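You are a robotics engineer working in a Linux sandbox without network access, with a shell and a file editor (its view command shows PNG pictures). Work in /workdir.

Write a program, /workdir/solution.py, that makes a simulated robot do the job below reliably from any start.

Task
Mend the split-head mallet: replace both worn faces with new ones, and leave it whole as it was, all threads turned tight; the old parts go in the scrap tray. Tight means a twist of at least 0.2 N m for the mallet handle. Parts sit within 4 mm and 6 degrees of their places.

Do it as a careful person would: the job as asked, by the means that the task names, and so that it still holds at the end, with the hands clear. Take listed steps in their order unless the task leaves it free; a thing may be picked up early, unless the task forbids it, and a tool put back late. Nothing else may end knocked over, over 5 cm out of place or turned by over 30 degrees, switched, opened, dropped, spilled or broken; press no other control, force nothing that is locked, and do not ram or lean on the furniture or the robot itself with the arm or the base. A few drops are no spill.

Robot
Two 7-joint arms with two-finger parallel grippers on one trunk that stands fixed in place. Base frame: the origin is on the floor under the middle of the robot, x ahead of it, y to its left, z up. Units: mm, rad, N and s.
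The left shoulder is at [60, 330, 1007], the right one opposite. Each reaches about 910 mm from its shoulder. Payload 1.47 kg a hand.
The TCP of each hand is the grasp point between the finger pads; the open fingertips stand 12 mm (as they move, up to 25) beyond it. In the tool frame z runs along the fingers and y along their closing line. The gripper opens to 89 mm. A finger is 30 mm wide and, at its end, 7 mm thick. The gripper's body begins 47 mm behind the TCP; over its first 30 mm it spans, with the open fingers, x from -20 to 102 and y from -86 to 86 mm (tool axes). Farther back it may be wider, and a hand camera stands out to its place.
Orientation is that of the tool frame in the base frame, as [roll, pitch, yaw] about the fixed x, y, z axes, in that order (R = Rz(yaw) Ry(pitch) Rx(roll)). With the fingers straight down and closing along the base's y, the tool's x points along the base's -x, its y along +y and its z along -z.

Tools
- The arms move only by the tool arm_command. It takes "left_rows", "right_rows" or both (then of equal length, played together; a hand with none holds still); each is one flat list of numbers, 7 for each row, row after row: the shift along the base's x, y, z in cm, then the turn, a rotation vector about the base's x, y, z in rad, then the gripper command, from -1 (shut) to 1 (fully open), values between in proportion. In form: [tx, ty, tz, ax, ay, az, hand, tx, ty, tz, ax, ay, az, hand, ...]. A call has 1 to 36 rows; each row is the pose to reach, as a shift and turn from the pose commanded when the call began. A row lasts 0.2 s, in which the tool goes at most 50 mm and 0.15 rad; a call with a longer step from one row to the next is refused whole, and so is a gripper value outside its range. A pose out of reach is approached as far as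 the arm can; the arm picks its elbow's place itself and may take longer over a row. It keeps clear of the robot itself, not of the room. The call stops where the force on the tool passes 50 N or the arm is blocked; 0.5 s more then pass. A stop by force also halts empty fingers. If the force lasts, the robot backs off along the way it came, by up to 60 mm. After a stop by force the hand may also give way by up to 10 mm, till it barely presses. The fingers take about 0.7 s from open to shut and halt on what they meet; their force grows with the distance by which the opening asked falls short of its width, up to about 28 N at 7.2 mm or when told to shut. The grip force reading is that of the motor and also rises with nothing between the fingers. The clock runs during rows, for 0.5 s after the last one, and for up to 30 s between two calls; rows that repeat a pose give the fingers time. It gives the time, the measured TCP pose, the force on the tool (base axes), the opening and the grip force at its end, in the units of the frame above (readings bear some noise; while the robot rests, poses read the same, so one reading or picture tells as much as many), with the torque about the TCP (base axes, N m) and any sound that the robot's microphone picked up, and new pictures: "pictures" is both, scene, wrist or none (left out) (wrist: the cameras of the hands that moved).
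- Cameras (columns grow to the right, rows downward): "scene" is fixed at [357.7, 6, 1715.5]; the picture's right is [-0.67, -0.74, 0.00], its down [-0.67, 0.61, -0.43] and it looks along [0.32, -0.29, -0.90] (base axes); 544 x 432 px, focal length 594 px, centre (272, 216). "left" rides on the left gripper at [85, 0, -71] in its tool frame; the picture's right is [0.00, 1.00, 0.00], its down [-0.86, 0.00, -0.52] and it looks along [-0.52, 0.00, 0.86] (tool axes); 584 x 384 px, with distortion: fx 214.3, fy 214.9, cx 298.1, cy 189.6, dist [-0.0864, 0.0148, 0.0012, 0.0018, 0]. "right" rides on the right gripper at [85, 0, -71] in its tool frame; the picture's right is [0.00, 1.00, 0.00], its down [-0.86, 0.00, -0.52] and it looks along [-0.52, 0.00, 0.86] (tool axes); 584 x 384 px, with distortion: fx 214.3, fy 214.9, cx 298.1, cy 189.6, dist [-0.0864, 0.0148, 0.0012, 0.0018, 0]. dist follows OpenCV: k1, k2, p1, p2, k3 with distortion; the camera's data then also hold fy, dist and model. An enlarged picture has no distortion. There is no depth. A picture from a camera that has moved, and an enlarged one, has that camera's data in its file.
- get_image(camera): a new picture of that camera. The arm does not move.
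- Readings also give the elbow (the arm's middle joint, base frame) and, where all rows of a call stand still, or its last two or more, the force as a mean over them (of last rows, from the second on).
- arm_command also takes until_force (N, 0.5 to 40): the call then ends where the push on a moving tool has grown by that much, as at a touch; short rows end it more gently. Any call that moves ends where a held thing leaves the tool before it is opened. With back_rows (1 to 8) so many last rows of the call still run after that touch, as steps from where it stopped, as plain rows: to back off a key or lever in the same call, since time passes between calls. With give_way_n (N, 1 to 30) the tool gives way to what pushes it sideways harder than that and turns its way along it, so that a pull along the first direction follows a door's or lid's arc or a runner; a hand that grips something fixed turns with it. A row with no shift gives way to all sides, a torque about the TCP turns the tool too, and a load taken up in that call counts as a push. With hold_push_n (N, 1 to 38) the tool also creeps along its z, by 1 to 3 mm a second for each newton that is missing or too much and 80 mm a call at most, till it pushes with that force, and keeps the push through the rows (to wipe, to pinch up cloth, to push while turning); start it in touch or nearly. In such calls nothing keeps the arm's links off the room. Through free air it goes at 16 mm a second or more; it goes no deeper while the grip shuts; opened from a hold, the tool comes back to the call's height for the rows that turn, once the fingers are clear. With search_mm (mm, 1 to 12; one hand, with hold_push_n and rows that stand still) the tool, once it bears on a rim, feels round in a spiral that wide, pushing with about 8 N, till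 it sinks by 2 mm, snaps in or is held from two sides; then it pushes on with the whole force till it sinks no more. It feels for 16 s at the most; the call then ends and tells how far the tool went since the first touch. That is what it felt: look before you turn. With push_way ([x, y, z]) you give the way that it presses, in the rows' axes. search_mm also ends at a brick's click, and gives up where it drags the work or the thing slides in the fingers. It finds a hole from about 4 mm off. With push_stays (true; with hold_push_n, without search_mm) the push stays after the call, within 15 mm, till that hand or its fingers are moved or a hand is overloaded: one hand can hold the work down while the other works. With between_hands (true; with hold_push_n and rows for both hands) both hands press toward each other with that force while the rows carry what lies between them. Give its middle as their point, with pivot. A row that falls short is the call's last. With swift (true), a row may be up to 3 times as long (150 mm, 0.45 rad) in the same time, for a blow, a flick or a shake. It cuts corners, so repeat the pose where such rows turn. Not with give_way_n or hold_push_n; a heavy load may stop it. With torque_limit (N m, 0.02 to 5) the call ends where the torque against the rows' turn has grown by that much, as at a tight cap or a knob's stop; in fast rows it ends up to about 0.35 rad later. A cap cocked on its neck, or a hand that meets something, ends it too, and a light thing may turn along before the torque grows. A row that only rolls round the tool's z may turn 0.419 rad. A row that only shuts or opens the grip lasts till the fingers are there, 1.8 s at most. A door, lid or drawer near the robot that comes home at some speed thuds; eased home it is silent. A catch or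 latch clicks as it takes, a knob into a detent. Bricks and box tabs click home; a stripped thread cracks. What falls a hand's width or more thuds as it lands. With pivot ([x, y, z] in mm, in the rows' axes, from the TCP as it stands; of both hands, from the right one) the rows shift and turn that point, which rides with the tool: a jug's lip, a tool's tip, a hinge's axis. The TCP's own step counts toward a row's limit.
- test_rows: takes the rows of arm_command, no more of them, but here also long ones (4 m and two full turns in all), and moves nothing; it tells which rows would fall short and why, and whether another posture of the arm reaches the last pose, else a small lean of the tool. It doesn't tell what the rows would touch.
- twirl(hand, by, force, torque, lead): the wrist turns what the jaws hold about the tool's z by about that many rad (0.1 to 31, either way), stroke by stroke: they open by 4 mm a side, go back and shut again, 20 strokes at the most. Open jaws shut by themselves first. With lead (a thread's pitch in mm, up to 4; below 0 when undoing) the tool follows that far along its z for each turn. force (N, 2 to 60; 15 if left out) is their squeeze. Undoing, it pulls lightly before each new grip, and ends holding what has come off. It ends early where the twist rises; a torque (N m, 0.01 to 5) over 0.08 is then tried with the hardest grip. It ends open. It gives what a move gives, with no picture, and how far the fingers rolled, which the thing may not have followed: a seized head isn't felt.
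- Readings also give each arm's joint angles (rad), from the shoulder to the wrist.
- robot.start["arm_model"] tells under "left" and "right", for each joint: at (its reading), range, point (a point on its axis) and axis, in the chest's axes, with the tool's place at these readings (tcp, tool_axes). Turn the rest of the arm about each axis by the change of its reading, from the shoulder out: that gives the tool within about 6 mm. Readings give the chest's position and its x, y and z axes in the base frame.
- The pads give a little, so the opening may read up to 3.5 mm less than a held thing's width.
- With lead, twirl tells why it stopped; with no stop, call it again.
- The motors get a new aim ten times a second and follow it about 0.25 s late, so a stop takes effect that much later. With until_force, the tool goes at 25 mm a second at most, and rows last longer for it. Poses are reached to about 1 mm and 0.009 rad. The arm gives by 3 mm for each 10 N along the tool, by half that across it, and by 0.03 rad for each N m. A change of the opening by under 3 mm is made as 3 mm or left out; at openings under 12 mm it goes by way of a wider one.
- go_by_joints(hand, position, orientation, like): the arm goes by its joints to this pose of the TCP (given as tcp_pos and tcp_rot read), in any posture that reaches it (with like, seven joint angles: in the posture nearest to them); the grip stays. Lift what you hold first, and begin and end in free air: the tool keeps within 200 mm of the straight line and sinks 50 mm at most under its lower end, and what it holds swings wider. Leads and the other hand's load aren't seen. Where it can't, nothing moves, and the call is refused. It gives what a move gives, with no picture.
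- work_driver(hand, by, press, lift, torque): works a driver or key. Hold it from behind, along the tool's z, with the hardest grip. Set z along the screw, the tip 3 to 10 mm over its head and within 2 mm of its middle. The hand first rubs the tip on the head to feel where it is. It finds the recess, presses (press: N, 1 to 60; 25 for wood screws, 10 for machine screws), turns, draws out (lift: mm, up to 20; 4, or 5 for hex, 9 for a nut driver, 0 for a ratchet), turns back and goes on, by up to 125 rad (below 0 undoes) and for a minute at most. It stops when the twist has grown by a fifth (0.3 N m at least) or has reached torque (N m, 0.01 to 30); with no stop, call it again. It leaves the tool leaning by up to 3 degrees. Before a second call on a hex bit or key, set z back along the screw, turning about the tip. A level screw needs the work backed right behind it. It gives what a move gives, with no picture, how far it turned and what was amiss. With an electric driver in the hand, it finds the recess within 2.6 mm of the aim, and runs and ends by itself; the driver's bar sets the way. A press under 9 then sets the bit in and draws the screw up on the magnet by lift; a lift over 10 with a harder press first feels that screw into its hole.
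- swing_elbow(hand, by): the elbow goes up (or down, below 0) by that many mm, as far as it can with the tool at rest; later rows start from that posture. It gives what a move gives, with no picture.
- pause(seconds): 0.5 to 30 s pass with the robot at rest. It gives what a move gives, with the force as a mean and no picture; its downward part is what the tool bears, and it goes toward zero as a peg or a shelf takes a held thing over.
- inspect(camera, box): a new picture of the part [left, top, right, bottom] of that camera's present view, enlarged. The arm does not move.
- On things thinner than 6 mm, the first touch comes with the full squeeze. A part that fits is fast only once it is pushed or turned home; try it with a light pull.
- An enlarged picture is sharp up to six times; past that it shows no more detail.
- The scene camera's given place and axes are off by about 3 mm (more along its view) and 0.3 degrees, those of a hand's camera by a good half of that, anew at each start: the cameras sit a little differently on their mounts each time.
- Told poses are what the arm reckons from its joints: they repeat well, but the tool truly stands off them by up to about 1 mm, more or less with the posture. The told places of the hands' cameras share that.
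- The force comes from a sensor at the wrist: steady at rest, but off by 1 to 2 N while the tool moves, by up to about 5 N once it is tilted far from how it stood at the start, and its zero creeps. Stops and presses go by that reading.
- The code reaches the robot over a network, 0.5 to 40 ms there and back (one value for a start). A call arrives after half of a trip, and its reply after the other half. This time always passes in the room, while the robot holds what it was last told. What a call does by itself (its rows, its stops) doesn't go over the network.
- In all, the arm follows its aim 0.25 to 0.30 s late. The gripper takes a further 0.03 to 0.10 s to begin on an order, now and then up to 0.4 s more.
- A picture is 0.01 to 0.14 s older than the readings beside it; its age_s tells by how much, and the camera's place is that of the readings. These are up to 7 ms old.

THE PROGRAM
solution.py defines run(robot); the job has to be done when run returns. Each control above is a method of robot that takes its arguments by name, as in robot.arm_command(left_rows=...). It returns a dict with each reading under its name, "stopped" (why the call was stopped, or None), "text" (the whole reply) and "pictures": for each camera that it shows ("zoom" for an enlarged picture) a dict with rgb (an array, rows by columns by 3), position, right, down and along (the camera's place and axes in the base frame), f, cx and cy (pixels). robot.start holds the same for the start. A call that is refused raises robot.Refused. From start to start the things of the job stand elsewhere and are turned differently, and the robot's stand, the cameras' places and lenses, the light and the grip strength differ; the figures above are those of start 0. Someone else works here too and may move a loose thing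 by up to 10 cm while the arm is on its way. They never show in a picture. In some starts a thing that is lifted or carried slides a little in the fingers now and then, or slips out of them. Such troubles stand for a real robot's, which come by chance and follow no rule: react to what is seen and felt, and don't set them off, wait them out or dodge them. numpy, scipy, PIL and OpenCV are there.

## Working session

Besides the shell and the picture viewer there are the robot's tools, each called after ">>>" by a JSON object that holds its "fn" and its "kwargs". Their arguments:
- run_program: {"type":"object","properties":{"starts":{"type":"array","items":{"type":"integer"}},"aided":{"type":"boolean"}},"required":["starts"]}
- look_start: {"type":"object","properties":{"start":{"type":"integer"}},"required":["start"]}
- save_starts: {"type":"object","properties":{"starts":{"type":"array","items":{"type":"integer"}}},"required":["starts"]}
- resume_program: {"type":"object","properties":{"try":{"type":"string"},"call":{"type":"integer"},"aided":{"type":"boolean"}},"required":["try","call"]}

Start 0 reads:
time_s: 0.0
left_tcp_pos: [385.5, 67.6, 1088.0]
left_tcp_rot: [3.141, 0.0, -3.141]
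left_wrist_force: [0.0, 0.0, 0.0]
left_moment: [0.0, 0.0, 0.0]
left_opening: 88.9
left_grasp_force: 0.0
left_joint angles: [0.771, -0.202, -0.082, 1.909, -0.017, 1.435, -2.449]
left_elbow: [56.8, 338.9, 1305.1]
right_tcp_pos: [361.5, -371.5, 1097.1]
right_tcp_rot: [3.142, 0.0, -3.141]
right_wrist_force: [0.0, 0.0, 0.0]
right_moment: [0.0, 0.0, 0.0]
right_opening: 88.9
right_grasp_force: 0.1
right_joint angles: [-1.018, -0.745, 0.56, 2.173, 0.37, 1.627, 2.578]
right_elbow: [-2.9, -173.9, 1251.8]
chest position: [-0.0, -0.0, 1007.1]
chest axes: [[1.0, 0.0, 0.0], [0.0, 1.0, 0.0], [0.0, 0.0, 1.0]]
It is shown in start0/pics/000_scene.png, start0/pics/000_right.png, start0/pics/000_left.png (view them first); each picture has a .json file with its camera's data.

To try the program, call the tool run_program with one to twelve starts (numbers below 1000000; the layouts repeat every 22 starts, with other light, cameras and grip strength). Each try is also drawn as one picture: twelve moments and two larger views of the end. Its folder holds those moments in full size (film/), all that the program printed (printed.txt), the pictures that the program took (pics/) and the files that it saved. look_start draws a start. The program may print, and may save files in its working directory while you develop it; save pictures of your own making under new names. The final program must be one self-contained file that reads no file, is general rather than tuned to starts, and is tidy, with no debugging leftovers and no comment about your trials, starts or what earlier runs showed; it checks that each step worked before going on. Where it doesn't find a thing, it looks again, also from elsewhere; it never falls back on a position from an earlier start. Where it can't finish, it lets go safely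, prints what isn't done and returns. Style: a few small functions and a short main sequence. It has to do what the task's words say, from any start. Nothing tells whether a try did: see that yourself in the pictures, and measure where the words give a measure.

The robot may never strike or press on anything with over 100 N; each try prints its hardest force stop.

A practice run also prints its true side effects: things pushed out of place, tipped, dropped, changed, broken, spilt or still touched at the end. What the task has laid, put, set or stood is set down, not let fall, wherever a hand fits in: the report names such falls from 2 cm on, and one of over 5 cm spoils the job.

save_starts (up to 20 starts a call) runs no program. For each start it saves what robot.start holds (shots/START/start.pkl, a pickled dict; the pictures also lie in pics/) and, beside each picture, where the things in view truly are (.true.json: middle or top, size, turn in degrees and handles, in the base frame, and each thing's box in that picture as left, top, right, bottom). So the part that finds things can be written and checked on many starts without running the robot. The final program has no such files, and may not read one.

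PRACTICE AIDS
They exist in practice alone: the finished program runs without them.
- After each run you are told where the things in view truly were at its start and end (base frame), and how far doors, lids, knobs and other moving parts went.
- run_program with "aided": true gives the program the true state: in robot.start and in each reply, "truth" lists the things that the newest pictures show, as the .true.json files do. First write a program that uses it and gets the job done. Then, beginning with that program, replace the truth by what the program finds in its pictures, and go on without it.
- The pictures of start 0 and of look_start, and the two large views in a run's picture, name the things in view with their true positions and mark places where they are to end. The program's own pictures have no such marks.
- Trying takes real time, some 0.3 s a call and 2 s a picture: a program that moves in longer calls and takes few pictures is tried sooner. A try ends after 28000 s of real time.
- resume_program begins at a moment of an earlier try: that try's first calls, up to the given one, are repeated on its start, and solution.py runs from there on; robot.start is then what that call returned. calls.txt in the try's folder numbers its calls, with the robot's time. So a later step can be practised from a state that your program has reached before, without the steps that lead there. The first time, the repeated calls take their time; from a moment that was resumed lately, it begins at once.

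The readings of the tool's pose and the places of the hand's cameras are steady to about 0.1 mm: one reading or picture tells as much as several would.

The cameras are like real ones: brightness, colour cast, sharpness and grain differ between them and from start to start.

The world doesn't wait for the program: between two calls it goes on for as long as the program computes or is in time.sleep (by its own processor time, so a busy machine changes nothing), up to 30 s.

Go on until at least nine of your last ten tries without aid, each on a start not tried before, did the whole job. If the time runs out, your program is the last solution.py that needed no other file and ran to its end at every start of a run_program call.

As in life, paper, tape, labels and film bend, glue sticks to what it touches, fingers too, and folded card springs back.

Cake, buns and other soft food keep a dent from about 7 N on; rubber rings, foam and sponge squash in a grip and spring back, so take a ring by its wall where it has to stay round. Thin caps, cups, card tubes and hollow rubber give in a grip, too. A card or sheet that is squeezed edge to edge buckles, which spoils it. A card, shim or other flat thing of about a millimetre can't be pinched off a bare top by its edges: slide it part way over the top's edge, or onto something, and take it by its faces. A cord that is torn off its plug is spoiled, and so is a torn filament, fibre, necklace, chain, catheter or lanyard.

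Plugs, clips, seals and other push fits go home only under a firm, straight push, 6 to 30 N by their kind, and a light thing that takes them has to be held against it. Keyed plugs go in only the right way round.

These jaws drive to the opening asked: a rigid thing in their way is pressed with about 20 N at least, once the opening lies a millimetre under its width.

```bash
cd /workdir; ls -laR . | head -50; cat start0/pics/*.json; nproc; free -g; python3 -c "import cv2, scipy, numpy; print(cv2.__version__, scipy.__version__, numpy.__version__)"
```

```text
.:
total 16
drwxr-xr-x  4 agent agent 4096 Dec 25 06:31 .
drwxr-xr-x 22 root  root  4096 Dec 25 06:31 ..
drwxr-xr-x  2 agent agent 4096 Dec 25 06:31 pics
drwxr-xr-x  3 agent agent 4096 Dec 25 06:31 start0

./pics:
total 8
drwxr-xr-x 2 agent agent 4096 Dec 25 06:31 .
drwxr-xr-x 4 agent agent 4096 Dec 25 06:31 ..

./start0:
total 12
drwxr-xr-x 3 agent agent 4096 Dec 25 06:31 .
drwxr-xr-x 4 agent agent 4096 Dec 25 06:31 ..
drwxr-xr-x 2 agent agent 4096 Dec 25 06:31 pics

./start0/pics:
total 924
drwxr-xr-x 2 agent agent   4096 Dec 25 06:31 .
drwxr-xr-x 3 agent agent   4096 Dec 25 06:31 ..
-rw-r--r-- 1 agent agent    271 Jan  1  1970 000_left.json
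-rw-r--r-- 1 agent agent 304437 Jan  1  1970 000_left.png
-rw-r--r-- 1 agent agent    273 Jan  1  1970 000_right.json
-rw-r--r-- 1 agent agent 271977 Jan  1  1970 000_right.png
-rw-r--r-- 1 agent agent    192 Jan  1  1970 000_scene.json
-rw-r--r-- 1 agent agent 340192 Jan  1  1970 000_scene.png
{"position": [299.6, 67.6, 1158.6], "right": [-0.0008, 1.0, -0.0007], "down": [0.8553, 0.001, 0.5182], "along": [0.5182, -0.0001, -0.8553], "f": 214.3, "cx": 298.1, "cy": 189.6, "fy": 214.9, "dist": [-0.0864, 0.0148, 0.0012, 0.0018, 0], "model": "radial", "age_s": 0.042}{"position": [275.6, -371.9, 1168.6], "right": [-0.0001, 1.0, -0.0009], "down": [0.8552, 0.0006, 0.5183], "along": [0.5183, -0.0007, -0.8552], "f": 214.3, "cx": 298.1, "cy": 189.6, "fy": 214.9, "dist": [-0.0864, 0.0148, 0.0012, 0.0018, 0], "model": "radial", "age_s": 0.03}{"position": [357.7, 6.0, 1715.5], "right": [-0.6729, -0.7397, 0.0], "down": [-0.6675, 0.6072, -0.431], "along": [0.3188, -0.29, -0.9024], "f": 593.5, "cx": 272.0, "cy": 216.0, "age_s": 0.045}2
               total        used        free      shared  buff/cache   available
Mem:               3           0           3           0           0           3
Swap:              0           0           0
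4.12.0 1.16.1 2.3.5
```

View /workdir/start0/pics/000_scene.png

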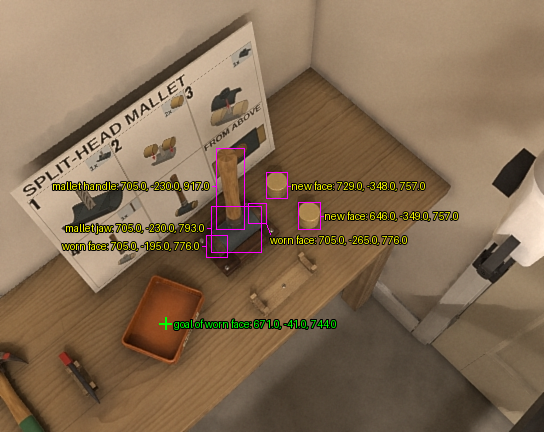

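View /workdir/start0/pics/000_right.png

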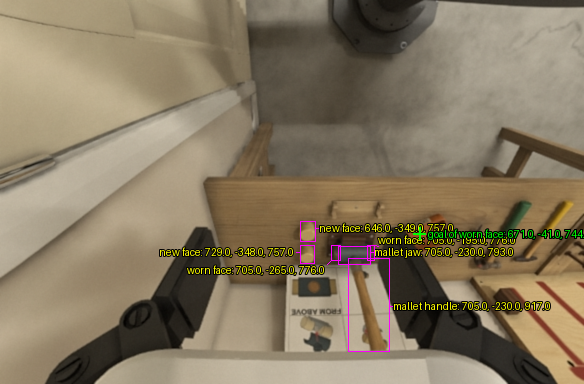

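View /workdir/start0/pics/000_left.png

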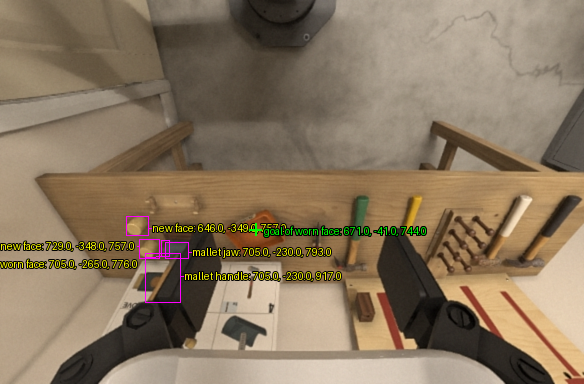

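>>> {"fn": "save_starts", "kwargs": {"starts": [0,1,2,3,4,5,6,7,8,9,10,11,12,13,14,15,16,17,18,19]}}

```text
shots/0: start.pkl, pics/000_scene.true.json, pics/000_right.true.json, pics/000_left.true.json
shots/1: start.pkl, pics/000_scene.true.json, pics/000_right.true.json, pics/000_left.true.json
shots/2: start.pkl, pics/000_scene.true.json, pics/000_right.true.json, pics/000_left.true.json
shots/3: start.pkl, pics/000_scene.true.json, pics/000_right.true.json, pics/000_left.true.json
shots/4: start.pkl, pics/000_scene.true.json, pics/000_right.true.json, pics/000_left.true.json
shots/5: start.pkl, pics/000_scene.true.json, pics/000_right.true.json, pics/000_left.true.json
shots/6: start.pkl, pics/000_scene.true.json, pics/000_right.true.json, pics/000_left.true.json
shots/7: start.pkl, pics/000_scene.true.json, pics/000_right.true.json, pics/000_left.true.json
shots/8: start.pkl, pics/000_scene.true.json, pics/000_right.true.json, pics/000_left.true.json
shots/9: start.pkl, pics/000_scene.true.json, pics/000_right.true.json, pics/000_left.true.json
shots/10: start.pkl, pics/000_scene.true.json, pics/000_right.true.json, pics/000_left.true.json
shots/11: start.pkl, pics/000_scene.true.json, pics/000_right.true.json, pics/000_left.true.json
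shots/12: start.pkl, pics/000_scene.true.json, pics/000_right.true.json, pics/000_left.true.json
shots/13: start.pkl, pics/000_scene.true.json, pics/000_right.true.json, pics/000_left.true.json
shots/14: start.pkl, pics/000_scene.true.json, pics/000_right.true.json, pics/000_left.true.json
shots/15: start.pkl, pics/000_scene.true.json, pics/000_right.true.json, pics/000_left.true.json
shots/16: start.pkl, pics/000_scene.true.json, pics/000_right.true.json, pics/000_left.true.json
shots/17: start.pkl, pics/000_scene.true.json, pics/000_right.true.json, pics/000_left.true.json
shots/18: start.pkl, pics/000_scene.true.json, pics/000_right.true.json, pics/000_left.true.json
shots/19: start.pkl, pics/000_scene.true.json, pics/000_right.true.json, pics/000_left.true.json
```

>>> {"fn": "save_starts", "kwargs": {"starts": [20,21]}}

```text
shots/20: start.pkl, pics/000_scene.true.json, pics/000_right.true.json, pics/000_left.true.json
shots/21: start.pkl, pics/000_scene.true.json, pics/000_right.true.json, pics/000_left.true.json
```

```bash
cd /workdir; ls -R shots/0; cat shots/0/pics/000_scene.true.json; echo; python3 -c "
import pickle
s=pickle.load(open('shots/0/start.pkl','rb'))
for k,v in s.items():
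    if k=='pictures':
        for c,p in v.items(): print(c,{a:(b if a!='rgb' else b.shape) for a,b in p.items()})
    else: print(k,':',v)
"
```

```text
shots/0:
pics
start.pkl

shots/0/pics:
000_left.json
000_left.png
000_left.true.json
000_right.json
000_right.png
000_right.true.json
000_scene.json
000_scene.png
000_scene.true.json
{"time_s": 0.0, "things": [{"name": "new face", "centre": [646.0, -349.0, 757.0], "size": [38.0, 38.0, 34.0], "yaw": 94.0, "tilt": 0, "foot_top_z": [740.0, 774.0], "box": [298, 202, 320, 229]}, {"name": "new face", "centre": [729.0, -348.0, 757.0], "size": [38.0, 38.0, 34.0], "yaw": -165.0, "tilt": 0, "foot_top_z": [740.0, 774.0], "box": [266, 172, 287, 198]}, {"name": "mallet jaw", "centre": [705.0, -230.0, 793.0], "size": [76.0, 49.0, 33.0], "yaw": -90.0, "tilt": 0, "foot_top_z": [776.0, 809.0], "box": [211, 206, 261, 252]}, {"name": "mallet handle", "centre": [705.0, -230.0, 917.0], "size": [28.0, 30.0, 215.0], "yaw": -90.0, "tilt": 0, "foot_top_z": [809.0, 1024.0], "box": [216, 148, 244, 229]}, {"name": "worn face", "centre": [705.0, -195.0, 776.0], "size": [38.0, 38.0, 34.0], "yaw": -177.0, "tilt": 90, "foot_top_z": [757.0, 795.0], "box": [206, 235, 227, 257]}, {"name": "worn face", "centre": [705.0, -265.0, 776.0], "size": [38.0, 38.0, 34.0], "yaw": -165.0, "tilt": 90, "foot_top_z": [757.0, 795.0], "box": [248, 203, 266, 223]}, {"name": "scrap", "top": [671.0, -41.0, 744.0], "size": [119.0, 89.0], "yaw": -63.0}]}
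stopped : None
text : time_s: 0.0
left_tcp_pos: [385.5, 67.6, 1088.0]
left_tcp_rot: [3.141, 0.0, -3.141]
left_wrist_force: [0.0, 0.0, 0.0]
left_moment: [0.0, 0.0, 0.0]
left_opening: 88.9
left_grasp_force: 0.0
left_joint angles: [0.771, -0.202, -0.082, 1.909, -0.017, 1.435, -2.449]
left_elbow: [56.8, 338.9, 1305.1]
right_tcp_pos: [361.5, -371.5, 1097.1]
right_tcp_rot: [3.142, 0.0, -3.141]
right_wrist_force: [0.0, 0.0, 0.0]
right_moment: [0.0, 0.0, 0.0]
right_opening: 88.9
right_grasp_force: 0.1
right_joint angles: [-1.018, -0.745, 0.56, 2.173, 0.37, 1.627, 2.578]
right_elbow: [-2.9, -173.9, 1251.8]
chest position: [-0.0, -0.0, 1007.1]
chest axes: [[1.0, 0.0, 0.0], [0.0, 1.0, 0.0], [0.0, 0.0, 1.0]]
time_s : 0.0
left_tcp_pos : [385.5, 67.6, 1088.0]
left_tcp_rot : [3.141, 0.0, -3.141]
left_wrist_force : [0.0, 0.0, 0.0]
left_moment : [0.0, 0.0, 0.0]
left_opening : 88.9
left_grasp_force : 0.0
left_joint angles : [0.771, -0.202, -0.082, 1.909, -0.017, 1.435, -2.449]
left_elbow : [56.8, 338.9, 1305.1]
right_tcp_pos : [361.5, -371.5, 1097.1]
right_tcp_rot : [3.142, 0.0, -3.141]
right_wrist_force : [0.0, 0.0, 0.0]
right_moment : [0.0, 0.0, 0.0]
right_opening : 88.9
right_grasp_force : 0.1
right_joint angles : [-1.018, -0.745, 0.56, 2.173, 0.37, 1.627, 2.578]
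right_elbow : [-2.9, -173.9, 1251.8]
chest position : [-0.0, -0.0, 1007.1]
chest axes : [[1.0, 0.0, 0.0], [0.0, 1.0, 0.0], [0.0, 0.0, 1.0]]
scene {'position': array([ 357.7,    6. , 1715.5]), 'right': array([-0.6729, -0.7397,  0.    ]), 'down': array([-0.6675,  0.6072, -0.431 ]), 'along': array([ 0.3188, -0.29  , -0.9024]), 'f': 593.5, 'cx': 272.0, 'cy': 216.0, 'age_s': 0.045, 'rgb': (432, 544, 3)}
right {'position': array([ 275.6, -371.9, 1168.6]), 'right': array([-1.e-04,  1.e+00, -9.e-04]), 'down': array([8.552e-01, 6.000e-04, 5.183e-01]), 'along': array([ 5.183e-01, -7.000e-04, -8.552e-01]), 'f': 214.3, 'cx': 298.1, 'cy': 189.6, 'fy': 214.9, 'dist': array([-0.0864,  0.0148,  0.0012,  0.0018,  0.    ]), 'model': 'radial', 'age_s': 0.03, 'rgb': (384, 584, 3)}
left {'position': array([ 299.6,   67.6, 1158.6]), 'right': array([-8.e-04,  1.e+00, -7.e-04]), 'down': array([0.8553, 0.001 , 0.5182]), 'along': array([ 5.182e-01, -1.000e-04, -8.553e-01]), 'f': 214.3, 'cx': 298.1, 'cy': 189.6, 'fy': 214.9, 'dist': array([-0.0864,  0.0148,  0.0012,  0.0018,  0.    ]), 'model': 'radial', 'age_s': 0.042, 'rgb': (384, 584, 3)}
arm_model : {'left': {'at': [0.77178, -0.20298, -0.08255, 1.91009, -0.01693, 1.43396, -2.44782], 'range': [[-3.05433, 3.05433], [-2.02458, 2.05949], [-3.05433, 3.05433], [-0.05236, 3.15905], [-3.05433, 3.05433], [-1.65806, 3.10669], [-3.05433, 3.05433]], 'point': [[60.0, 330.0, 0.0], [60.0, 330.0, 0.0], [17.7, 371.2, 287.0], [57.4, 338.6, 297.5], [327.4, 116.0, 327.6], [327.4, 116.0, 327.6], [385.8, 67.4, 230.6]], 'axis': [[0.0, 0.0, -1.0], [0.6975, 0.7166, 0.0], [0.1445, -0.1407, -0.9795], [0.6372, 0.7706, -0.0166], [-0.762, 0.633, 0.1364], [0.639, 0.7692, 0.0001], [-0.0001, 0.0, 1.0]], 'slides': [False, False, False, False, False, False, False], 'tcp': [385.8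, 67.5, 80.8], 'tool_axes': [[-1.0, -0.0005, -0.0001], [-0.0005, 1.0, 0.0], [0.0001, 0.0, -1.0]]}, 'right': {'at': [-1.01805, -0.74526, 0.56077, 2.17328, 0.36966, 1.62734, 2.57803], 'range': [[-3.05433, 3.05433], [-2.02458, 2.05949], [-3.05433, 3.05433], [-0.05236, 3.15905], [-3.05433, 3.05433], [-1.65806, 3.10669], [-3.05433, 3.05433]], 'point': [[60.0, -330.0, 0.0], [60.0, -330.0, 0.0], [-44.3, -160.9, 215.3], [-3.4, -174.0, 245.5], [297.1, -330.8, 337.1], [297.1, -330.8, 337.1], [361.4, -371.5, 240.1]], 'axis': [[0.0, 0.0, 1.0], [0.8511, 0.525, 0.0], [-0.3561, 0.5772, 0.7349], [0.5155, 0.7773, -0.3607], [0.844, -0.5334, 0.0568], [0.5343, 0.8453, 0.0], [0.0002, -0.0001, -1.0]], 'slides': [False, False, False, False, False, False, False], 'tcp': [361.4, -371.5, 90.3], 'tool_axes': [[-1.0, 0.0002, -0.0002], [0.0002, 1.0, -0.0001], [0.0002, -0.0001, -1.0]]}}
```

```bash
cd /workdir; python3 -c "
import pickle,json,numpy as np
for i in range(22):
    s=pickle.load(open(f'shots/{i}/start.pkl','rb'))
    t=json.load(open(f'shots/{i}/pics/000_scene.true.json'))
    print(i, s['left_tcp_pos'], s['right_tcp_pos'], s['chest position'], s['pictures']['scene']['position'])
    th = t if isinstance(t,list) else t.get('things',t)
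    for x in th: print('    ',x)
" | cut -c1-230 | head -80
```

```text
0 [385.5, 67.6, 1088.0] [361.5, -371.5, 1097.1] [-0.0, -0.0, 1007.1] [ 357.7    6.  1715.5]
     {'name': 'new face', 'centre': [646.0, -349.0, 757.0], 'size': [38.0, 38.0, 34.0], 'yaw': 94.0, 'tilt': 0, 'foot_top_z': [740.0, 774.0], 'box': [298, 202, 320, 229]}
     {'name': 'new face', 'centre': [729.0, -348.0, 757.0], 'size': [38.0, 38.0, 34.0], 'yaw': -165.0, 'tilt': 0, 'foot_top_z': [740.0, 774.0], 'box': [266, 172, 287, 198]}
     {'name': 'mallet jaw', 'centre': [705.0, -230.0, 793.0], 'size': [76.0, 49.0, 33.0], 'yaw': -90.0, 'tilt': 0, 'foot_top_z': [776.0, 809.0], 'box': [211, 206, 261, 252]}
     {'name': 'mallet handle', 'centre': [705.0, -230.0, 917.0], 'size': [28.0, 30.0, 215.0], 'yaw': -90.0, 'tilt': 0, 'foot_top_z': [809.0, 1024.0], 'box': [216, 148, 244, 229]}
     {'name': 'worn face', 'centre': [705.0, -195.0, 776.0], 'size': [38.0, 38.0, 34.0], 'yaw': -177.0, 'tilt': 90, 'foot_top_z': [757.0, 795.0], 'box': [206, 235, 227, 257]}
     {'name': 'worn face', 'centre': [705.0, -265.0, 776.0], 'size': [38.0, 38.0, 34.0], 'yaw': -165.0, 'tilt': 90, 'foot_top_z': [757.0, 795.0], 'box': [248, 203, 266, 223]}
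     {'name': 'scrap', 'top': [671.0, -41.0, 744.0], 'size': [119.0, 89.0], 'yaw': -63.0}
1 [389.4, 40.0, 1059.5] [364.5, -285.0, 1142.1] [-0.1, -0.1, 1007.0] [ 330.4  224.  1650.4]
     {'name': 'new face', 'centre': [643.0, -323.0, 757.0], 'size': [38.0, 38.0, 34.0], 'yaw': -84.0, 'tilt': 0, 'foot_top_z': [740.0, 774.0], 'box': [284, 212, 305, 238]}
     {'name': 'new face', 'centre': [745.0, -448.0, 757.0], 'size': [38.0, 38.0, 34.0], 'yaw': -139.0, 'tilt': 0, 'foot_top_z': [740.0, 774.0], 'box': [275, 147, 294, 172]}
     {'name': 'mallet jaw', 'centre': [705.0, -180.0, 793.0], 'size': [76.0, 49.0, 33.0], 'yaw': -90.0, 'tilt': 0, 'foot_top_z': [776.0, 809.0], 'box': [197, 235, 244, 280]}
     {'name': 'mallet handle', 'centre': [705.0, -180.0, 917.0], 'size': [28.0, 30.0, 215.0], 'yaw': -90.0, 'tilt': 0, 'foot_top_z': [809.0, 1024.0], 'box': [198, 159, 227, 256]}
     {'name': 'worn face', 'centre': [705.0, -145.0, 776.0], 'size': [38.0, 38.0, 34.0], 'yaw': -177.0, 'tilt': 90, 'foot_top_z': [757.0, 795.0], 'box': [194, 267, 216, 288]}
     {'name': 'worn face', 'centre': [705.0, -215.0, 776.0], 'size': [38.0, 38.0, 34.0], 'yaw': -165.0, 'tilt': 90, 'foot_top_z': [757.0, 795.0], 'box': [227, 231, 246, 248]}
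     {'name': 'scrap', 'top': [657.0, 3.0, 744.0], 'size': [119.0, 89.0], 'yaw': -55.0}
     {'name': 'scrap tray', 'centre': [657.0, 3.0, 753.0], 'size': [125.0, 95.0, 26.0], 'yaw': -55.0, 'tilt': 0, 'foot_top_z': [740.0, 766.0], 'box': [143, 322, 209, 403]}
2 [390.7, 23.8, 1171.2] [310.5, -238.8, 1176.5] [0.1, -0.0, 1007.2] [-229.  1190.1 2267.9]
     {'name': 'new face', 'centre': [622.0, -335.0, 757.0], 'size': [38.0, 38.0, 34.0], 'yaw': 52.0, 'tilt': 0, 'foot_top_z': [740.0, 774.0], 'box': [267, 235, 277, 245]}
     {'name': 'new face', 'centre': [742.0, -412.0, 757.0], 'size': [38.0, 38.0, 34.0], 'yaw': -75.0, 'tilt': 0, 'foot_top_z': [740.0, 774.0], 'box': [251, 212, 260, 224]}
     {'name': 'mallet jaw', 'centre': [705.0, -230.0, 793.0], 'size': [76.0, 49.0, 33.0], 'yaw': -90.0, 'tilt': 0, 'foot_top_z': [776.0, 809.0], 'box': [229, 233, 250, 251]}
     {'name': 'mallet handle', 'centre': [705.0, -230.0, 917.0], 'size': [28.0, 30.0, 215.0], 'yaw': -90.0, 'tilt': 0, 'foot_top_z': [809.0, 1024.0], 'box': [233, 189, 243, 239]}
     {'name': 'worn face', 'centre': [705.0, -195.0, 776.0], 'size': [38.0, 38.0, 34.0], 'yaw': -177.0, 'tilt': 90, 'foot_top_z': [757.0, 795.0], 'box': [228, 245, 239, 256]}
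     {'name': 'worn face', 'centre': [705.0, -265.0, 776.0], 'size': [38.0, 38.0, 34.0], 'yaw': -165.0, 'tilt': 90, 'foot_top_z': [757.0, 795.0]}
     {'name': 'scrap', 'top': [678.0, -79.0, 744.0], 'size': [119.0, 89.0], 'yaw': -95.0}
3 [391.5, 4.3, 1124.6] [351.8, -301.0, 1152.9] [-0.2, -0.2, 1007.0] [ 400.3  392.2 1441.6]
     {'name': 'new face', 'centre': [726.0, -366.0, 757.0], 'size': [38.0, 38.0, 34.0], 'yaw': -29.0, 'tilt': 0, 'foot_top_z': [740.0, 774.0], 'box': [243, 227, 263, 252]}
     {'name': 'new face', 'centre': [608.0, -405.0, 757.0], 'size': [38.0, 38.0, 34.0], 'yaw': 8.0, 'tilt': 0, 'foot_top_z': [740.0, 774.0], 'box': [306, 229, 326, 254]}
     {'name': 'mallet jaw', 'centre': [705.0, -230.0, 793.0], 'size': [76.0, 49.0, 33.0], 'yaw': -90.0, 'tilt': 0, 'foot_top_z': [776.0, 809.0], 'box': [214, 257, 255, 297]}
     {'name': 'mallet handle', 'centre': [705.0, -230.0, 917.0], 'size': [28.0, 30.0, 215.0], 'yaw': -90.0, 'tilt': 0, 'foot_top_z': [809.0, 1024.0], 'box': [218, 155, 242, 272]}
     {'name': 'worn face', 'centre': [705.0, -195.0, 776.0], 'size': [38.0, 38.0, 34.0], 'yaw': -177.0, 'tilt': 90, 'foot_top_z': [757.0, 795.0], 'box': [212, 286, 236, 308]}
     {'name': 'worn face', 'centre': [705.0, -265.0, 776.0], 'size': [38.0, 38.0, 34.0], 'yaw': -165.0, 'tilt': 90, 'foot_top_z': [757.0, 795.0], 'box': [241, 254, 256, 268]}
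     {'name': 'scrap', 'top': [652.0, -62.0, 744.0], 'size': [119.0, 89.0], 'yaw': -176.0}
4 [391.5, 11.7, 1175.8] [457.0, -445.9, 1090.7] [0.0, -0.1, 1006.9] [  12.2  598.2 2206.9]
     {'name': 'new face', 'centre': [617.0, -523.0, 757.0], 'size': [38.0, 38.0, 34.0], 'yaw': 68.0, 'tilt': 0, 'foot_top_z': [740.0, 774.0], 'box': [307, 182, 317, 196]}
     {'name': 'new face', 'centre': [734.0, -372.0, 757.0], 'size': [38.0, 38.0, 34.0], 'yaw': -96.0, 'tilt': 0, 'foot_top_z': [740.0, 774.0], 'box': [249, 197, 259, 202]}
     {'name': 'mallet jaw', 'centre': [705.0, -230.0, 793.0], 'size': [76.0, 49.0, 33.0], 'yaw': -90.0, 'tilt': 0, 'foot_top_z': [776.0, 809.0], 'box': [222, 229, 241, 246]}
     {'name': 'mallet handle', 'centre': [705.0, -230.0, 917.0], 'size': [28.0, 30.0, 215.0], 'yaw': -90.0, 'tilt': 0, 'foot_top_z': [809.0, 1024.0], 'box': [225, 176, 239, 232]}
     {'name': 'worn face', 'centre': [705.0, -195.0, 776.0], 'size': [38.0, 38.0, 34.0], 'yaw': -177.0, 'tilt': 90, 'foot_top_z': [757.0, 795.0], 'box': [220, 238, 233, 251]}
     {'name': 'worn face', 'centre': [705.0, -265.0, 776.0], 'size': [38.0, 38.0, 34.0], 'yaw': -165.0, 'tilt': 90, 'foot_top_z': [757.0, 795.0]}
     {'name': 'scrap', 'top': [666.0, -30.0, 744.0], 'size': [119.0, 89.0], 'yaw': -65.0}
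5 [385.2, 68.5, 1099.2] [378.0, -267.0, 1110.0] [-0.1, 0.0, 1007.2] [  22.4  739.1 1522.3]
     {'name': 'new face', 'centre': [700.0, -354.0, 757.0], 'size': [38.0, 38.0, 34.0], 'yaw': 141.0, 'tilt': 0, 'foot_top_z': [740.0, 774.0], 'box': [319, 224, 335, 243]}
     {'name': 'new face', 'centre': [663.0, -238.0, 757.0], 'size': [38.0, 38.0, 34.0], 'yaw': 57.0, 'tilt': 0, 'foot_top_z': [740.0, 774.0], 'box': [305, 249, 322, 270]}
     {'name': 'mallet jaw', 'centre': [705.0, -130.0, 793.0], 'size': [76.0, 49.0, 33.0], 'yaw': -90.0, 'tilt': 0, 'foot_top_z': [776.0, 809.0], 'box': [252, 250, 289, 278]}
     {'name': 'mallet handle', 'centre': [705.0, -130.0, 917.0], 'size': [28.0, 30.0, 215.0], 'yaw': -90.0, 'tilt': 0, 'foot_top_z': [809.0, 1024.0], 'box': [263, 162, 277, 258]}
     {'name': 'worn face', 'centre': [705.0, -95.0, 776.0], 'size': [38.0, 38.0, 34.0], 'yaw': -177.0, 'tilt': 90, 'foot_top_z': [757.0, 795.0], 'box': [249, 267, 267, 285]}
     {'name': 'worn face', 'centre': [705.0, -165.0, 776.0], 'size': [38.0, 38.0, 34.0], 'yaw': -165.0, 'tilt': 90, 'foot_top_z': [757.0, 795.0], 'box': [279, 249, 291, 263]}
     {'name': 'scrap', 'top': [646.0, 59.0, 744.0], 'size': [119.0, 89.0], 'yaw': -50.0}
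     {'name': 'scrap tray', 'centre': [646.0, 59.0, 753.0], 'size': [125.0, 95.0, 26.0], 'yaw': -50.0, 'tilt': 0, 'foot_top_z': [740.0, 766.0], 'box': [209, 304, 260, 356]}
6 [379.4, 93.3, 1138.3] [334.6, -203.2, 1155.5] [-0.1, -0.0, 1007.1] [-318.9 1255.6 2207.2]
     {'name': 'new face', 'centre': [840.0, -441.0, 757.0], 'size': [38.0, 38.0, 34.0], 'yaw': 21.0, 'tilt': 0, 'foot_top_z': [740.0, 774.0], 'box': [252, 193, 261, 204]}
     {'name': 'new face', 'centre': [595.0, -314.0, 757.0], 'size': [38.0, 38.0, 34.0], 'yaw': 12.0, 'tilt': 0, 'foot_top_z': [740.0, 774.0], 'box': [286, 228, 294, 240]}
     {'name': 'mallet jaw', 'centre': [705.0, -130.0, 793.0], 'size': [76.0, 49.0, 33.0], 'yaw': -90.0, 'tilt': 0, 'foot_top_z': [776.0, 809.0], 'box': [230, 236, 251, 253]}
     {'name': 'mallet handle', 'centre': [705.0, -130.0, 917.0], 'size': [28.0, 30.0, 215.0], 'yaw': -90.0, 'tilt': 0, 'foot_top_z': [809.0, 1024.0], 'box': [235, 190, 244, 241]}
     {'name': 'worn face', 'centre': [705.0, -95.0, 776.0], 'size': [38.0, 38.0, 34.0], 'yaw': -177.0, 'tilt': 90, 'foot_top_z': [757.0, 795.0], 'box': [228, 247, 239, 258]}
     {'name': 'worn face', 'centre': [705.0, -165.0, 776.0], 'size': [38.0, 38.0, 34.0], 'yaw': -165.0, 'tilt': 90, 'foot_top_z': [757.0, 795.0]}
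     {'name': 'scrap', 'top': [620.0, 31.0, 744.0], 'size': [119.0, 89.0], 'yaw': 76.0}
7 [320.0, -13.7, 1179.2] [447.7, -488.4, 1162.6] [-0.1, 0.0, 1006.8] [ 360.2  388.3 1488.2]
     {'name': 'new face', 'centre': [732.0, -486.0, 757.0], 'size': [38.0, 38.0, 34.0], 'yaw': 169.0, 'tilt': 0, 'foot_top_z': [740.0, 774.0], 'box': [232, 178, 249, 199]}
     {'name': 'new face', 'centre': [580.0, -334.0, 757.0], 'size': [38.0, 38.0, 34.0], 'yaw': 67.0, 'tilt': 0, 'foot_top_z': [740.0, 774.0], 'box': [275, 236, 295, 261]}
     {'name': 'mallet jaw', 'centre': [705.0, -230.0, 793.0], 'size': [76.0, 49.0, 33.0], 'yaw': -90.0, 'tilt': 0, 'foot_top_z': [776.0, 809.0], 'box': [184, 241, 224, 280]}
     {'name': 'mallet handle', 'centre': [705.0, -230.0, 917.0], 'size': [28.0, 30.0, 215.0], 'yaw': -90.0, 'tilt': 0, 'foot_top_z': [809.0, 1024.0], 'box': [182, 148, 210, 256]}
     {'name': 'worn face', 'centre': [705.0, -195.0, 776.0], 'size': [38.0, 38.0, 34.0], 'yaw': -177.0, 'tilt': 90, 'foot_top_z': [757.0, 795.0], 'box': [183, 269, 206, 290]}
     {'name': 'worn face', 'centre': [705.0, -265.0, 776.0], 'size': [38.0, 38.0, 34.0], 'yaw': -165.0, 'tilt': 90, 'foot_top_z': [757.0, 795.0], 'box': [209, 237, 224, 250]}
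     {'name': 'scrap', 'top': [642.0, -47.0, 744.0], 'size': [119.0, 89.0], 'yaw': -64.0}
8 [390.0, 37.8, 1059.5] [330.3, -210.7, 1125.1] [-0.1, -0.1, 1007.0] [ 282.1  259.4 1666. ]
     {'name': 'new face', 'centre': [819.0, -444.0, 757.0], 'size': [38.0, 38.0, 34.0], 'yaw': 74.0, 'tilt': 0, 'foot_top_z': [740.0, 774.0], 'box': [261, 136, 278, 158]}
     {'name': 'new face', 'centre': [635.0, -255.0, 757.0], 'size': [38.0, 38.0, 34.0], 'yaw': 111.0, 'tilt': 0, 'foot_top_z': [740.0, 774.0], 'box': [275, 229, 280, 251]}
     {'name': 'mallet jaw', 'centre': [705.0, -130.0, 793.0], 'size': [76.0, 49.0, 33.0], 'yaw': -90.0, 'tilt': 0, 'foot_top_z': [776.0, 809.0], 'box': [195, 237, 238, 278]}
     {'name': 'mallet handle', 'centre': [705.0, -130.0, 917.0], 'size': [28.0, 30.0, 215.0], 'yaw': -90.0, 'tilt': 0, 'foot_top_z': [809.0, 1024.0], 'box': [196, 168, 223, 256]}
     {'name': 'worn face', 'centre': [705.0, -95.0, 776.0], 'size': [38.0, 38.0, 34.0], 'yaw': -177.0, 'tilt': 90, 'foot_top_z': [757.0, 795.0], 'box': [192, 265, 212, 284]}
     {'name': 'worn face', 'centre': [705.0, -165.0, 776.0], 'size': [38.0, 38.0, 34.0], 'yaw': -165.0, 'tilt': 90, 'foot_top_z': [757.0, 795.0], 'box': [224, 234, 241, 251]}
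     {'name': 'scrap', 'top': [635.0, 68.0, 744.0], 'size': [119.0, 89.0], 'yaw': -110.0}
     {'name': 'scrap tray', 'centre': [635.0, 68.0, 753.0], 'size': [125.0, 95.0, 26.0], 'yaw': -110.0, 'tilt': 0, 'foot_top_z': [740.0, 766.0], 'box': [130, 322, 217, 404]}
9 [390.9, -10.1, 1127.6] [430.7, -447.5, 1088.6] [0.2, 0.0, 1007.0] [ 406.4  354.2 1532. ]
     {'name': 'new face', 'centre': [725.0, -551.0, 757.0], 'size': [38.0, 38.0, 34.0], 'yaw': -36.0, 'tilt': 0, 'foot_top_z': [740.0, 774.0], 'box': [275, 146, 292, 167]}
     {'name': 'new face', 'centre': [675.0, -412.0, 757.0], 'size': [38.0, 38.0, 34.0], 'yaw': -24.0, 'tilt': 0, 'foot_top_z': [740.0, 774.0], 'box': [274, 188, 291, 211]}
     {'name': 'mallet jaw', 'centre': [705.0, -230.0, 793.0], 'size': [76.0, 49.0, 33.0], 'yaw': -90.0, 'tilt': 0, 'foot_top_z': [776.0, 809.0], 'box': [216, 227, 254, 266]}
     {'name': 'mallet handle', 'centre': [705.0, -230.0, 917.0], 'size': [28.0, 30.0, 215.0], 'yaw': -90.0, 'tilt': 0, 'foot_top_z': [809.0, 1024.0], 'box': [219, 142, 242, 243]}Exception ignored on flushing sys.stdout:
BrokenPipeError: [Errno 32] Broken pipe
```

```bash
cd /workdir; python3 -c "
import pickle,json,numpy as np
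for i in range(22):
    s=pickle.load(open(f'shots/{i}/start.pkl','rb'))
    seen={}
    for c in ['scene','left','right']:
        t=json.load(open(f'shots/{i}/pics/000_{c}.true.json'))
        for x in t['things']:
            p=x.get('centre',x.get('top'))
            seen[(x['name'],tuple(p))]=x['yaw']
    print(i, ' | '.join(f'{k[0][:9]} {[int(v) for v in k[1]]} {int(y)}' for k,y in sorted(seen.items()) if k[0] not in('worn face','mallet handle','scrap tray')))
"
python3 -c "
import cv2,numpy as np,pickle
for part in range(4):
    ims=[]
    for i in range(part*6,part*6+6):
        if i>21: ims.append(np.zeros_like(ims[0])); continue
        s=pickle.load(open(f'shots/{i}/start.pkl','rb'))
        im=s['pictures']['scene']['rgb'][:,:,::-1].copy()
        cv2.putText(im,str(i),(5,25),0,0.9,(0,255,255),2)
        ims.append(im)
    cv2.imwrite(f'pics/scenes{part}.png',np.vstack([np.hstack(ims[:3]),np.hstack(ims[3:])]))
"
```

```text
0 mallet ja [705, -230, 793] -90 | new face [646, -349, 757] 94 | new face [729, -348, 757] -165 | scrap [671, -41, 744] -63
1 mallet ja [705, -180, 793] -90 | new face [643, -323, 757] -84 | new face [745, -448, 757] -139 | scrap [657, 3, 744] -55
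2 mallet ja [705, -230, 793] -90 | new face [622, -335, 757] 52 | new face [742, -412, 757] -75 | scrap [678, -79, 744] -95
3 mallet ja [705, -230, 793] -90 | new face [608, -405, 757] 8 | new face [726, -366, 757] -29 | scrap [652, -62, 744] -176
4 mallet ja [705, -230, 793] -90 | new face [617, -523, 757] 68 | new face [734, -372, 757] -96 | scrap [666, -30, 744] -65
5 mallet ja [705, -130, 793] -90 | new face [663, -238, 757] 57 | new face [700, -354, 757] 141 | scrap [646, 59, 744] -50
6 mallet ja [705, -130, 793] -90 | new face [595, -314, 757] 12 | new face [840, -441, 757] 21 | scrap [620, 31, 744] 76
7 mallet ja [705, -230, 793] -90 | new face [580, -334, 757] 67 | new face [732, -486, 757] 169 | scrap [642, -47, 744] -64
8 mallet ja [705, -130, 793] -90 | new face [635, -255, 757] 111 | new face [819, -444, 757] 74 | scrap [635, 68, 744] -110
9 mallet ja [705, -230, 793] -90 | new face [675, -412, 757] -24 | new face [725, -551, 757] -36 | scrap [628, -18, 744] -116
10 mallet ja [705, -130, 793] -90 | new face [714, -282, 757] 149 | new face [831, -386, 757] -103 | scrap [670, 94, 744] -92
11 mallet ja [705, -180, 793] -90 | new face [622, -314, 757] -37 | new face [705, -342, 757] 0 | scrap [697, -6, 744] -109
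12 mallet ja [705, -130, 793] -90 | new face [588, -392, 757] -125 | new face [646, -293, 757] -85 | scrap [696, 58, 744] -125
13 mallet ja [705, -130, 793] -90 | new face [623, -238, 757] 17 | new face [671, -319, 757] 19 | scrap [665, 19, 744] -75
14 mallet ja [705, -130, 793] -90 | new face [723, -236, 757] 57 | new face [735, -407, 757] 164 | scrap [626, 18, 744] -97
15 mallet ja [705, -130, 793] -90 | new face [663, -405, 757] -19 | new face [803, -429, 757] 45 | scrap [608, 60, 744] -90
16 mallet ja [705, -130, 793] -90 | new face [759, -368, 757] -4 | new face [835, -383, 757] 126 | scrap [660, 47, 744] -11
17 mallet ja [705, -130, 793] -90 | new face [614, -359, 757] -70 | new face [740, -408, 757] -11 | scrap [679, 42, 744] -66
18 mallet ja [705, -130, 793] -90 | new face [601, -361, 757] -149 | new face [657, -227, 757] 148 | scrap [632, 62, 744] -106
19 mallet ja [705, -180, 793] -90 | new face [622, -268, 757] 177 | new face [717, -343, 757] -141 | scrap [648, -8, 744] -125
20 mallet ja [705, -130, 793] -90 | new face [642, -210, 757] 51 | new face [732, -286, 757] 45 | scrap [700, 57, 744] -88
21 mallet ja [705, -230, 793] -90 | new face [683, -466, 757] -165 | new face [751, -499, 757] -128 | scrap [674, -22, 744] -98
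```

View /workdir/pics/scenes0.png

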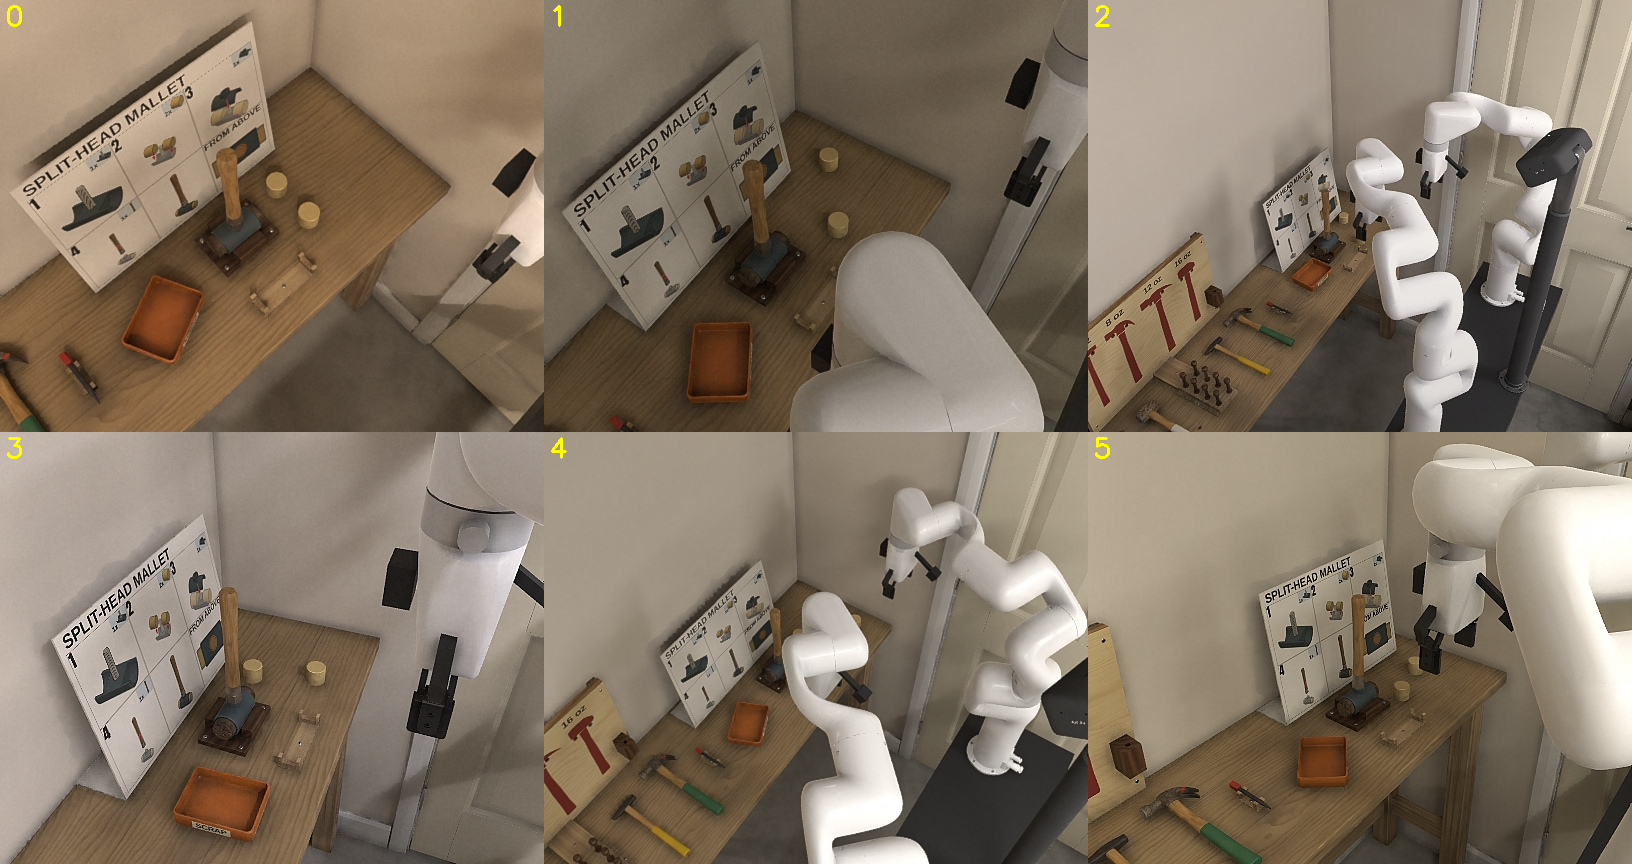

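```bash
cd /workdir; cat > solution.py <<'EOF'
import numpy as np, cv2
from scipy.spatial.transform import Rotation as Rot

def run(robot):
    r = robot.inspect(camera="scene", box=[0, 10, 290, 300])
    r = robot.inspect(camera="scene", box=[10, 130, 150, 290])
    r = robot.inspect(camera="scene", box=[110, 70, 220, 230])
    r = robot.inspect(camera="scene", box=[180, 20, 290, 200])
    r = robot.inspect(camera="scene", box=[180, 140, 330, 320])
    r = robot.inspect(camera="scene", box=[190, 190, 285, 285])
    r = robot.inspect(camera="scene", box=[240, 240, 330, 320])
    print(r["text"])
    print({k: (v if k != 'rgb' else v.shape) for k, v in r["pictures"]["zoom"].items()})
    print([m for m in dir(robot) if not m.startswith('_')])
EOF
```

```text
(no output)
```

>>> {"fn": "run_program", "kwargs": {"starts": [0], "aided": true}}

```text
start 0: the program ran to its end; ended at 0 s after 7 calls; force stops 0; side effects: none; picture: runs/003_start0/film.png
truly, at the start (base frame, mm): new face middle [646.0, -349.0, 757.0], turned 94.0 degrees; new face middle [729.0, -348.0, 757.0], turned -165.0 degrees; mallet jaw middle [705.0, -230.0, 793.0], turned -90.0 degrees; mallet handle middle [705.0, -230.0, 917.0], turned -90.0 degrees; worn face middle [705.0, -195.0, 776.0], turned -177.0 degrees; worn face middle [705.0, -265.0, 776.0], turned -165.0 degrees; scrap top [671.0, -41.0, 744.0], turned -63.0 degrees
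truly, at the end (base frame, mm): new face middle [646.0, -349.0, 757.0], turned 94.0 degrees; new face middle [729.0, -348.0, 757.0], turned -165.0 degrees; mallet jaw middle [705.0, -230.0, 793.0], turned -90.0 degrees; mallet handle middle [705.0, -230.0, 917.0], turned -90.0 degrees; worn face middle [705.0, -195.0, 776.0], turned -177.0 degrees; worn face middle [705.0, -265.0, 776.0], turned -165.0 degrees; scrap top [671.0, -41.0, 744.0], turned -63.0 degrees
5.40 times; it has an f, cx and cy of its own
{'position': array([ 357.7,    6. , 1715.5]), 'right': array([-0.6729, -0.7397,  0.    ]), 'down': array([-0.6675,  0.6072, -0.431 ]), 'along': array([ 0.3188, -0.29  , -0.9024]), 'f': 3204.7, 'cx': 201.8, 'cy': -129.6, 'age_s': 0.034, 'rgb': (432, 544, 3)}
['Refused', 'start']
```

View /workdir/pics/scenes1.png

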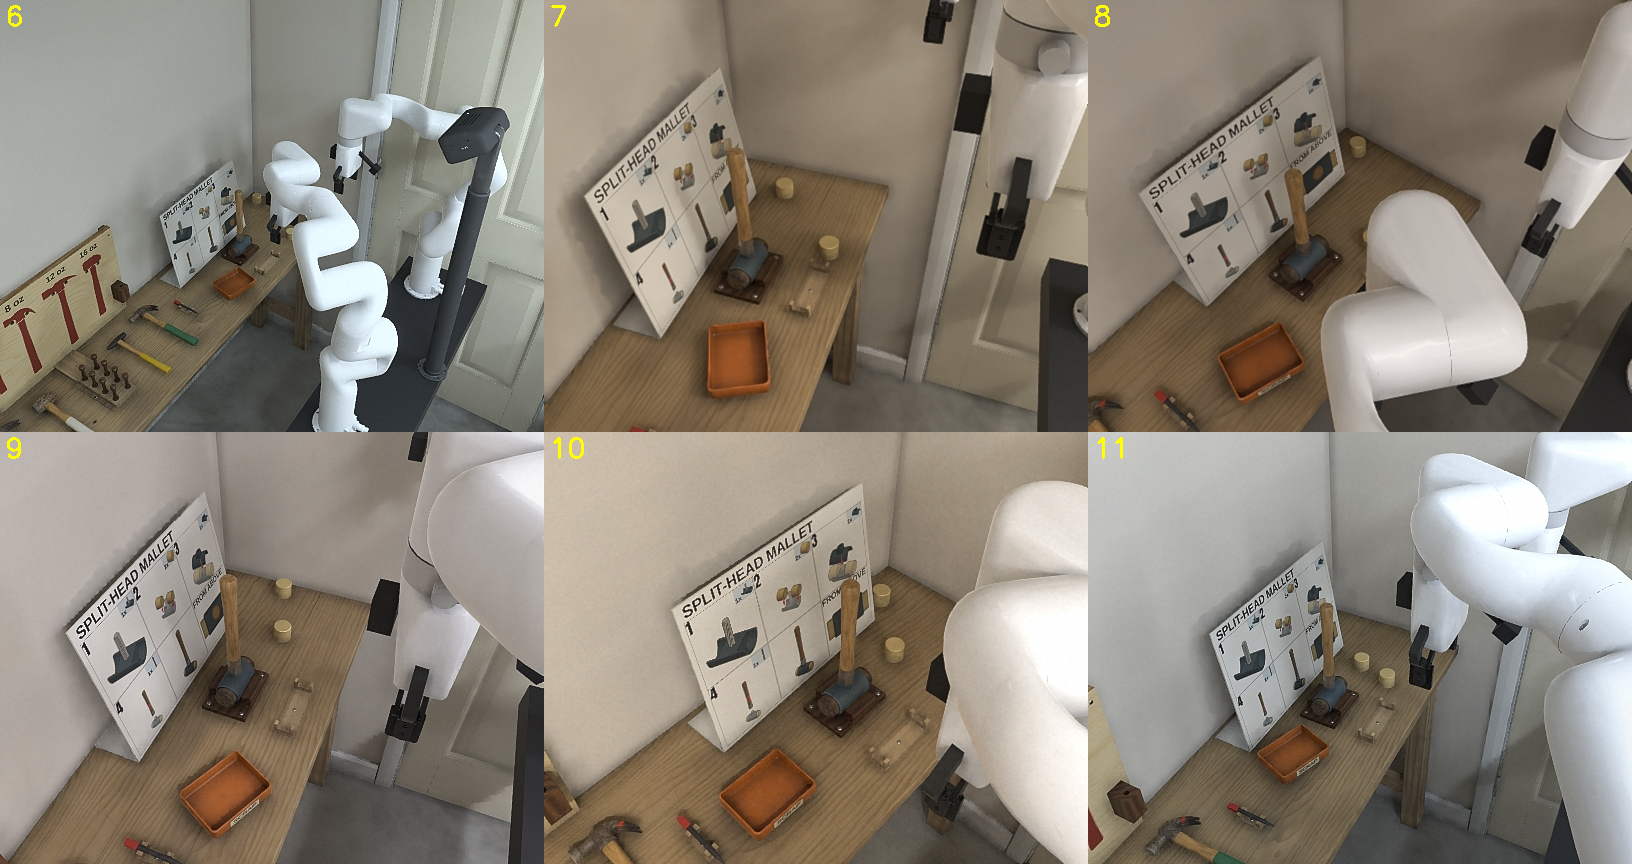

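```bash
cd /workdir; ls -R runs/003_start0; cat runs/003_start0/printed.txt; cat > tile.py <<'EOF'
import sys, cv2, numpy as np
def tile(files, out, cols=3, scale=1.0, label=True):
    ims=[cv2.imread(f) for f in files]
    if label:
        for f,im in zip(files,ims): cv2.putText(im,f.split('/')[-1][:-4],(4,14),0,0.45,(0,255,255),1)
    ims=[cv2.resize(i,None,fx=scale,fy=scale,interpolation=cv2.INTER_CUBIC if scale>1 else cv2.INTER_AREA) for i in ims]
    h=max(i.shape[0] for i in ims); w=max(i.shape[1] for i in ims)
    rows=(len(ims)+cols-1)//cols
    o=np.zeros((rows*h,cols*w,3),np.uint8)
    for k,i in enumerate(ims): o[k//cols*h:k//cols*h+i.shape[0],k%cols*w:k%cols*w+i.shape[1]]=i
    cv2.imwrite(out,o)
if __name__=='__main__':
    tile(sys.argv[4:],sys.argv[1],int(sys.argv[2]),float(sys.argv[3]))
EOF
python3 tile.py pics/t.png 3 1 $(ls runs/003_start0/pics/*zoom*.png | tail -6)
```

```text
runs/003_start0:
calls.txt
film
film.png
pics
printed.txt
solution.py

runs/003_start0/film:
00_0s.png
01_0s.png
02_0s.png
03_0s.png
04_0s.png
05_0s.png
06_0s.png
07_0s.png
08_0s.png
09_0s.png
10_0s.png
11_0s.png

runs/003_start0/pics:
000_left.json
000_left.png
000_right.json
000_right.png
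000_scene.json
000_scene.png
001_zoom.json
001_zoom.png
002_zoom.json
002_zoom.png
003_zoom.json
003_zoom.png
004_zoom.json
004_zoom.png
005_zoom.json
005_zoom.png
006_zoom.json
006_zoom.png
007_zoom.json
007_zoom.png
5.40 times; it has an f, cx and cy of its own
{'position': array([ 357.7,    6. , 1715.5]), 'right': array([-0.6729, -0.7397,  0.    ]), 'down': array([-0.6675,  0.6072, -0.431 ]), 'along': array([ 0.3188, -0.29  , -0.9024]), 'f': 3204.7, 'cx': 201.8, 'cy': -129.6, 'age_s': 0.034, 'rgb': (432, 544, 3)}
['Refused', 'start']
```

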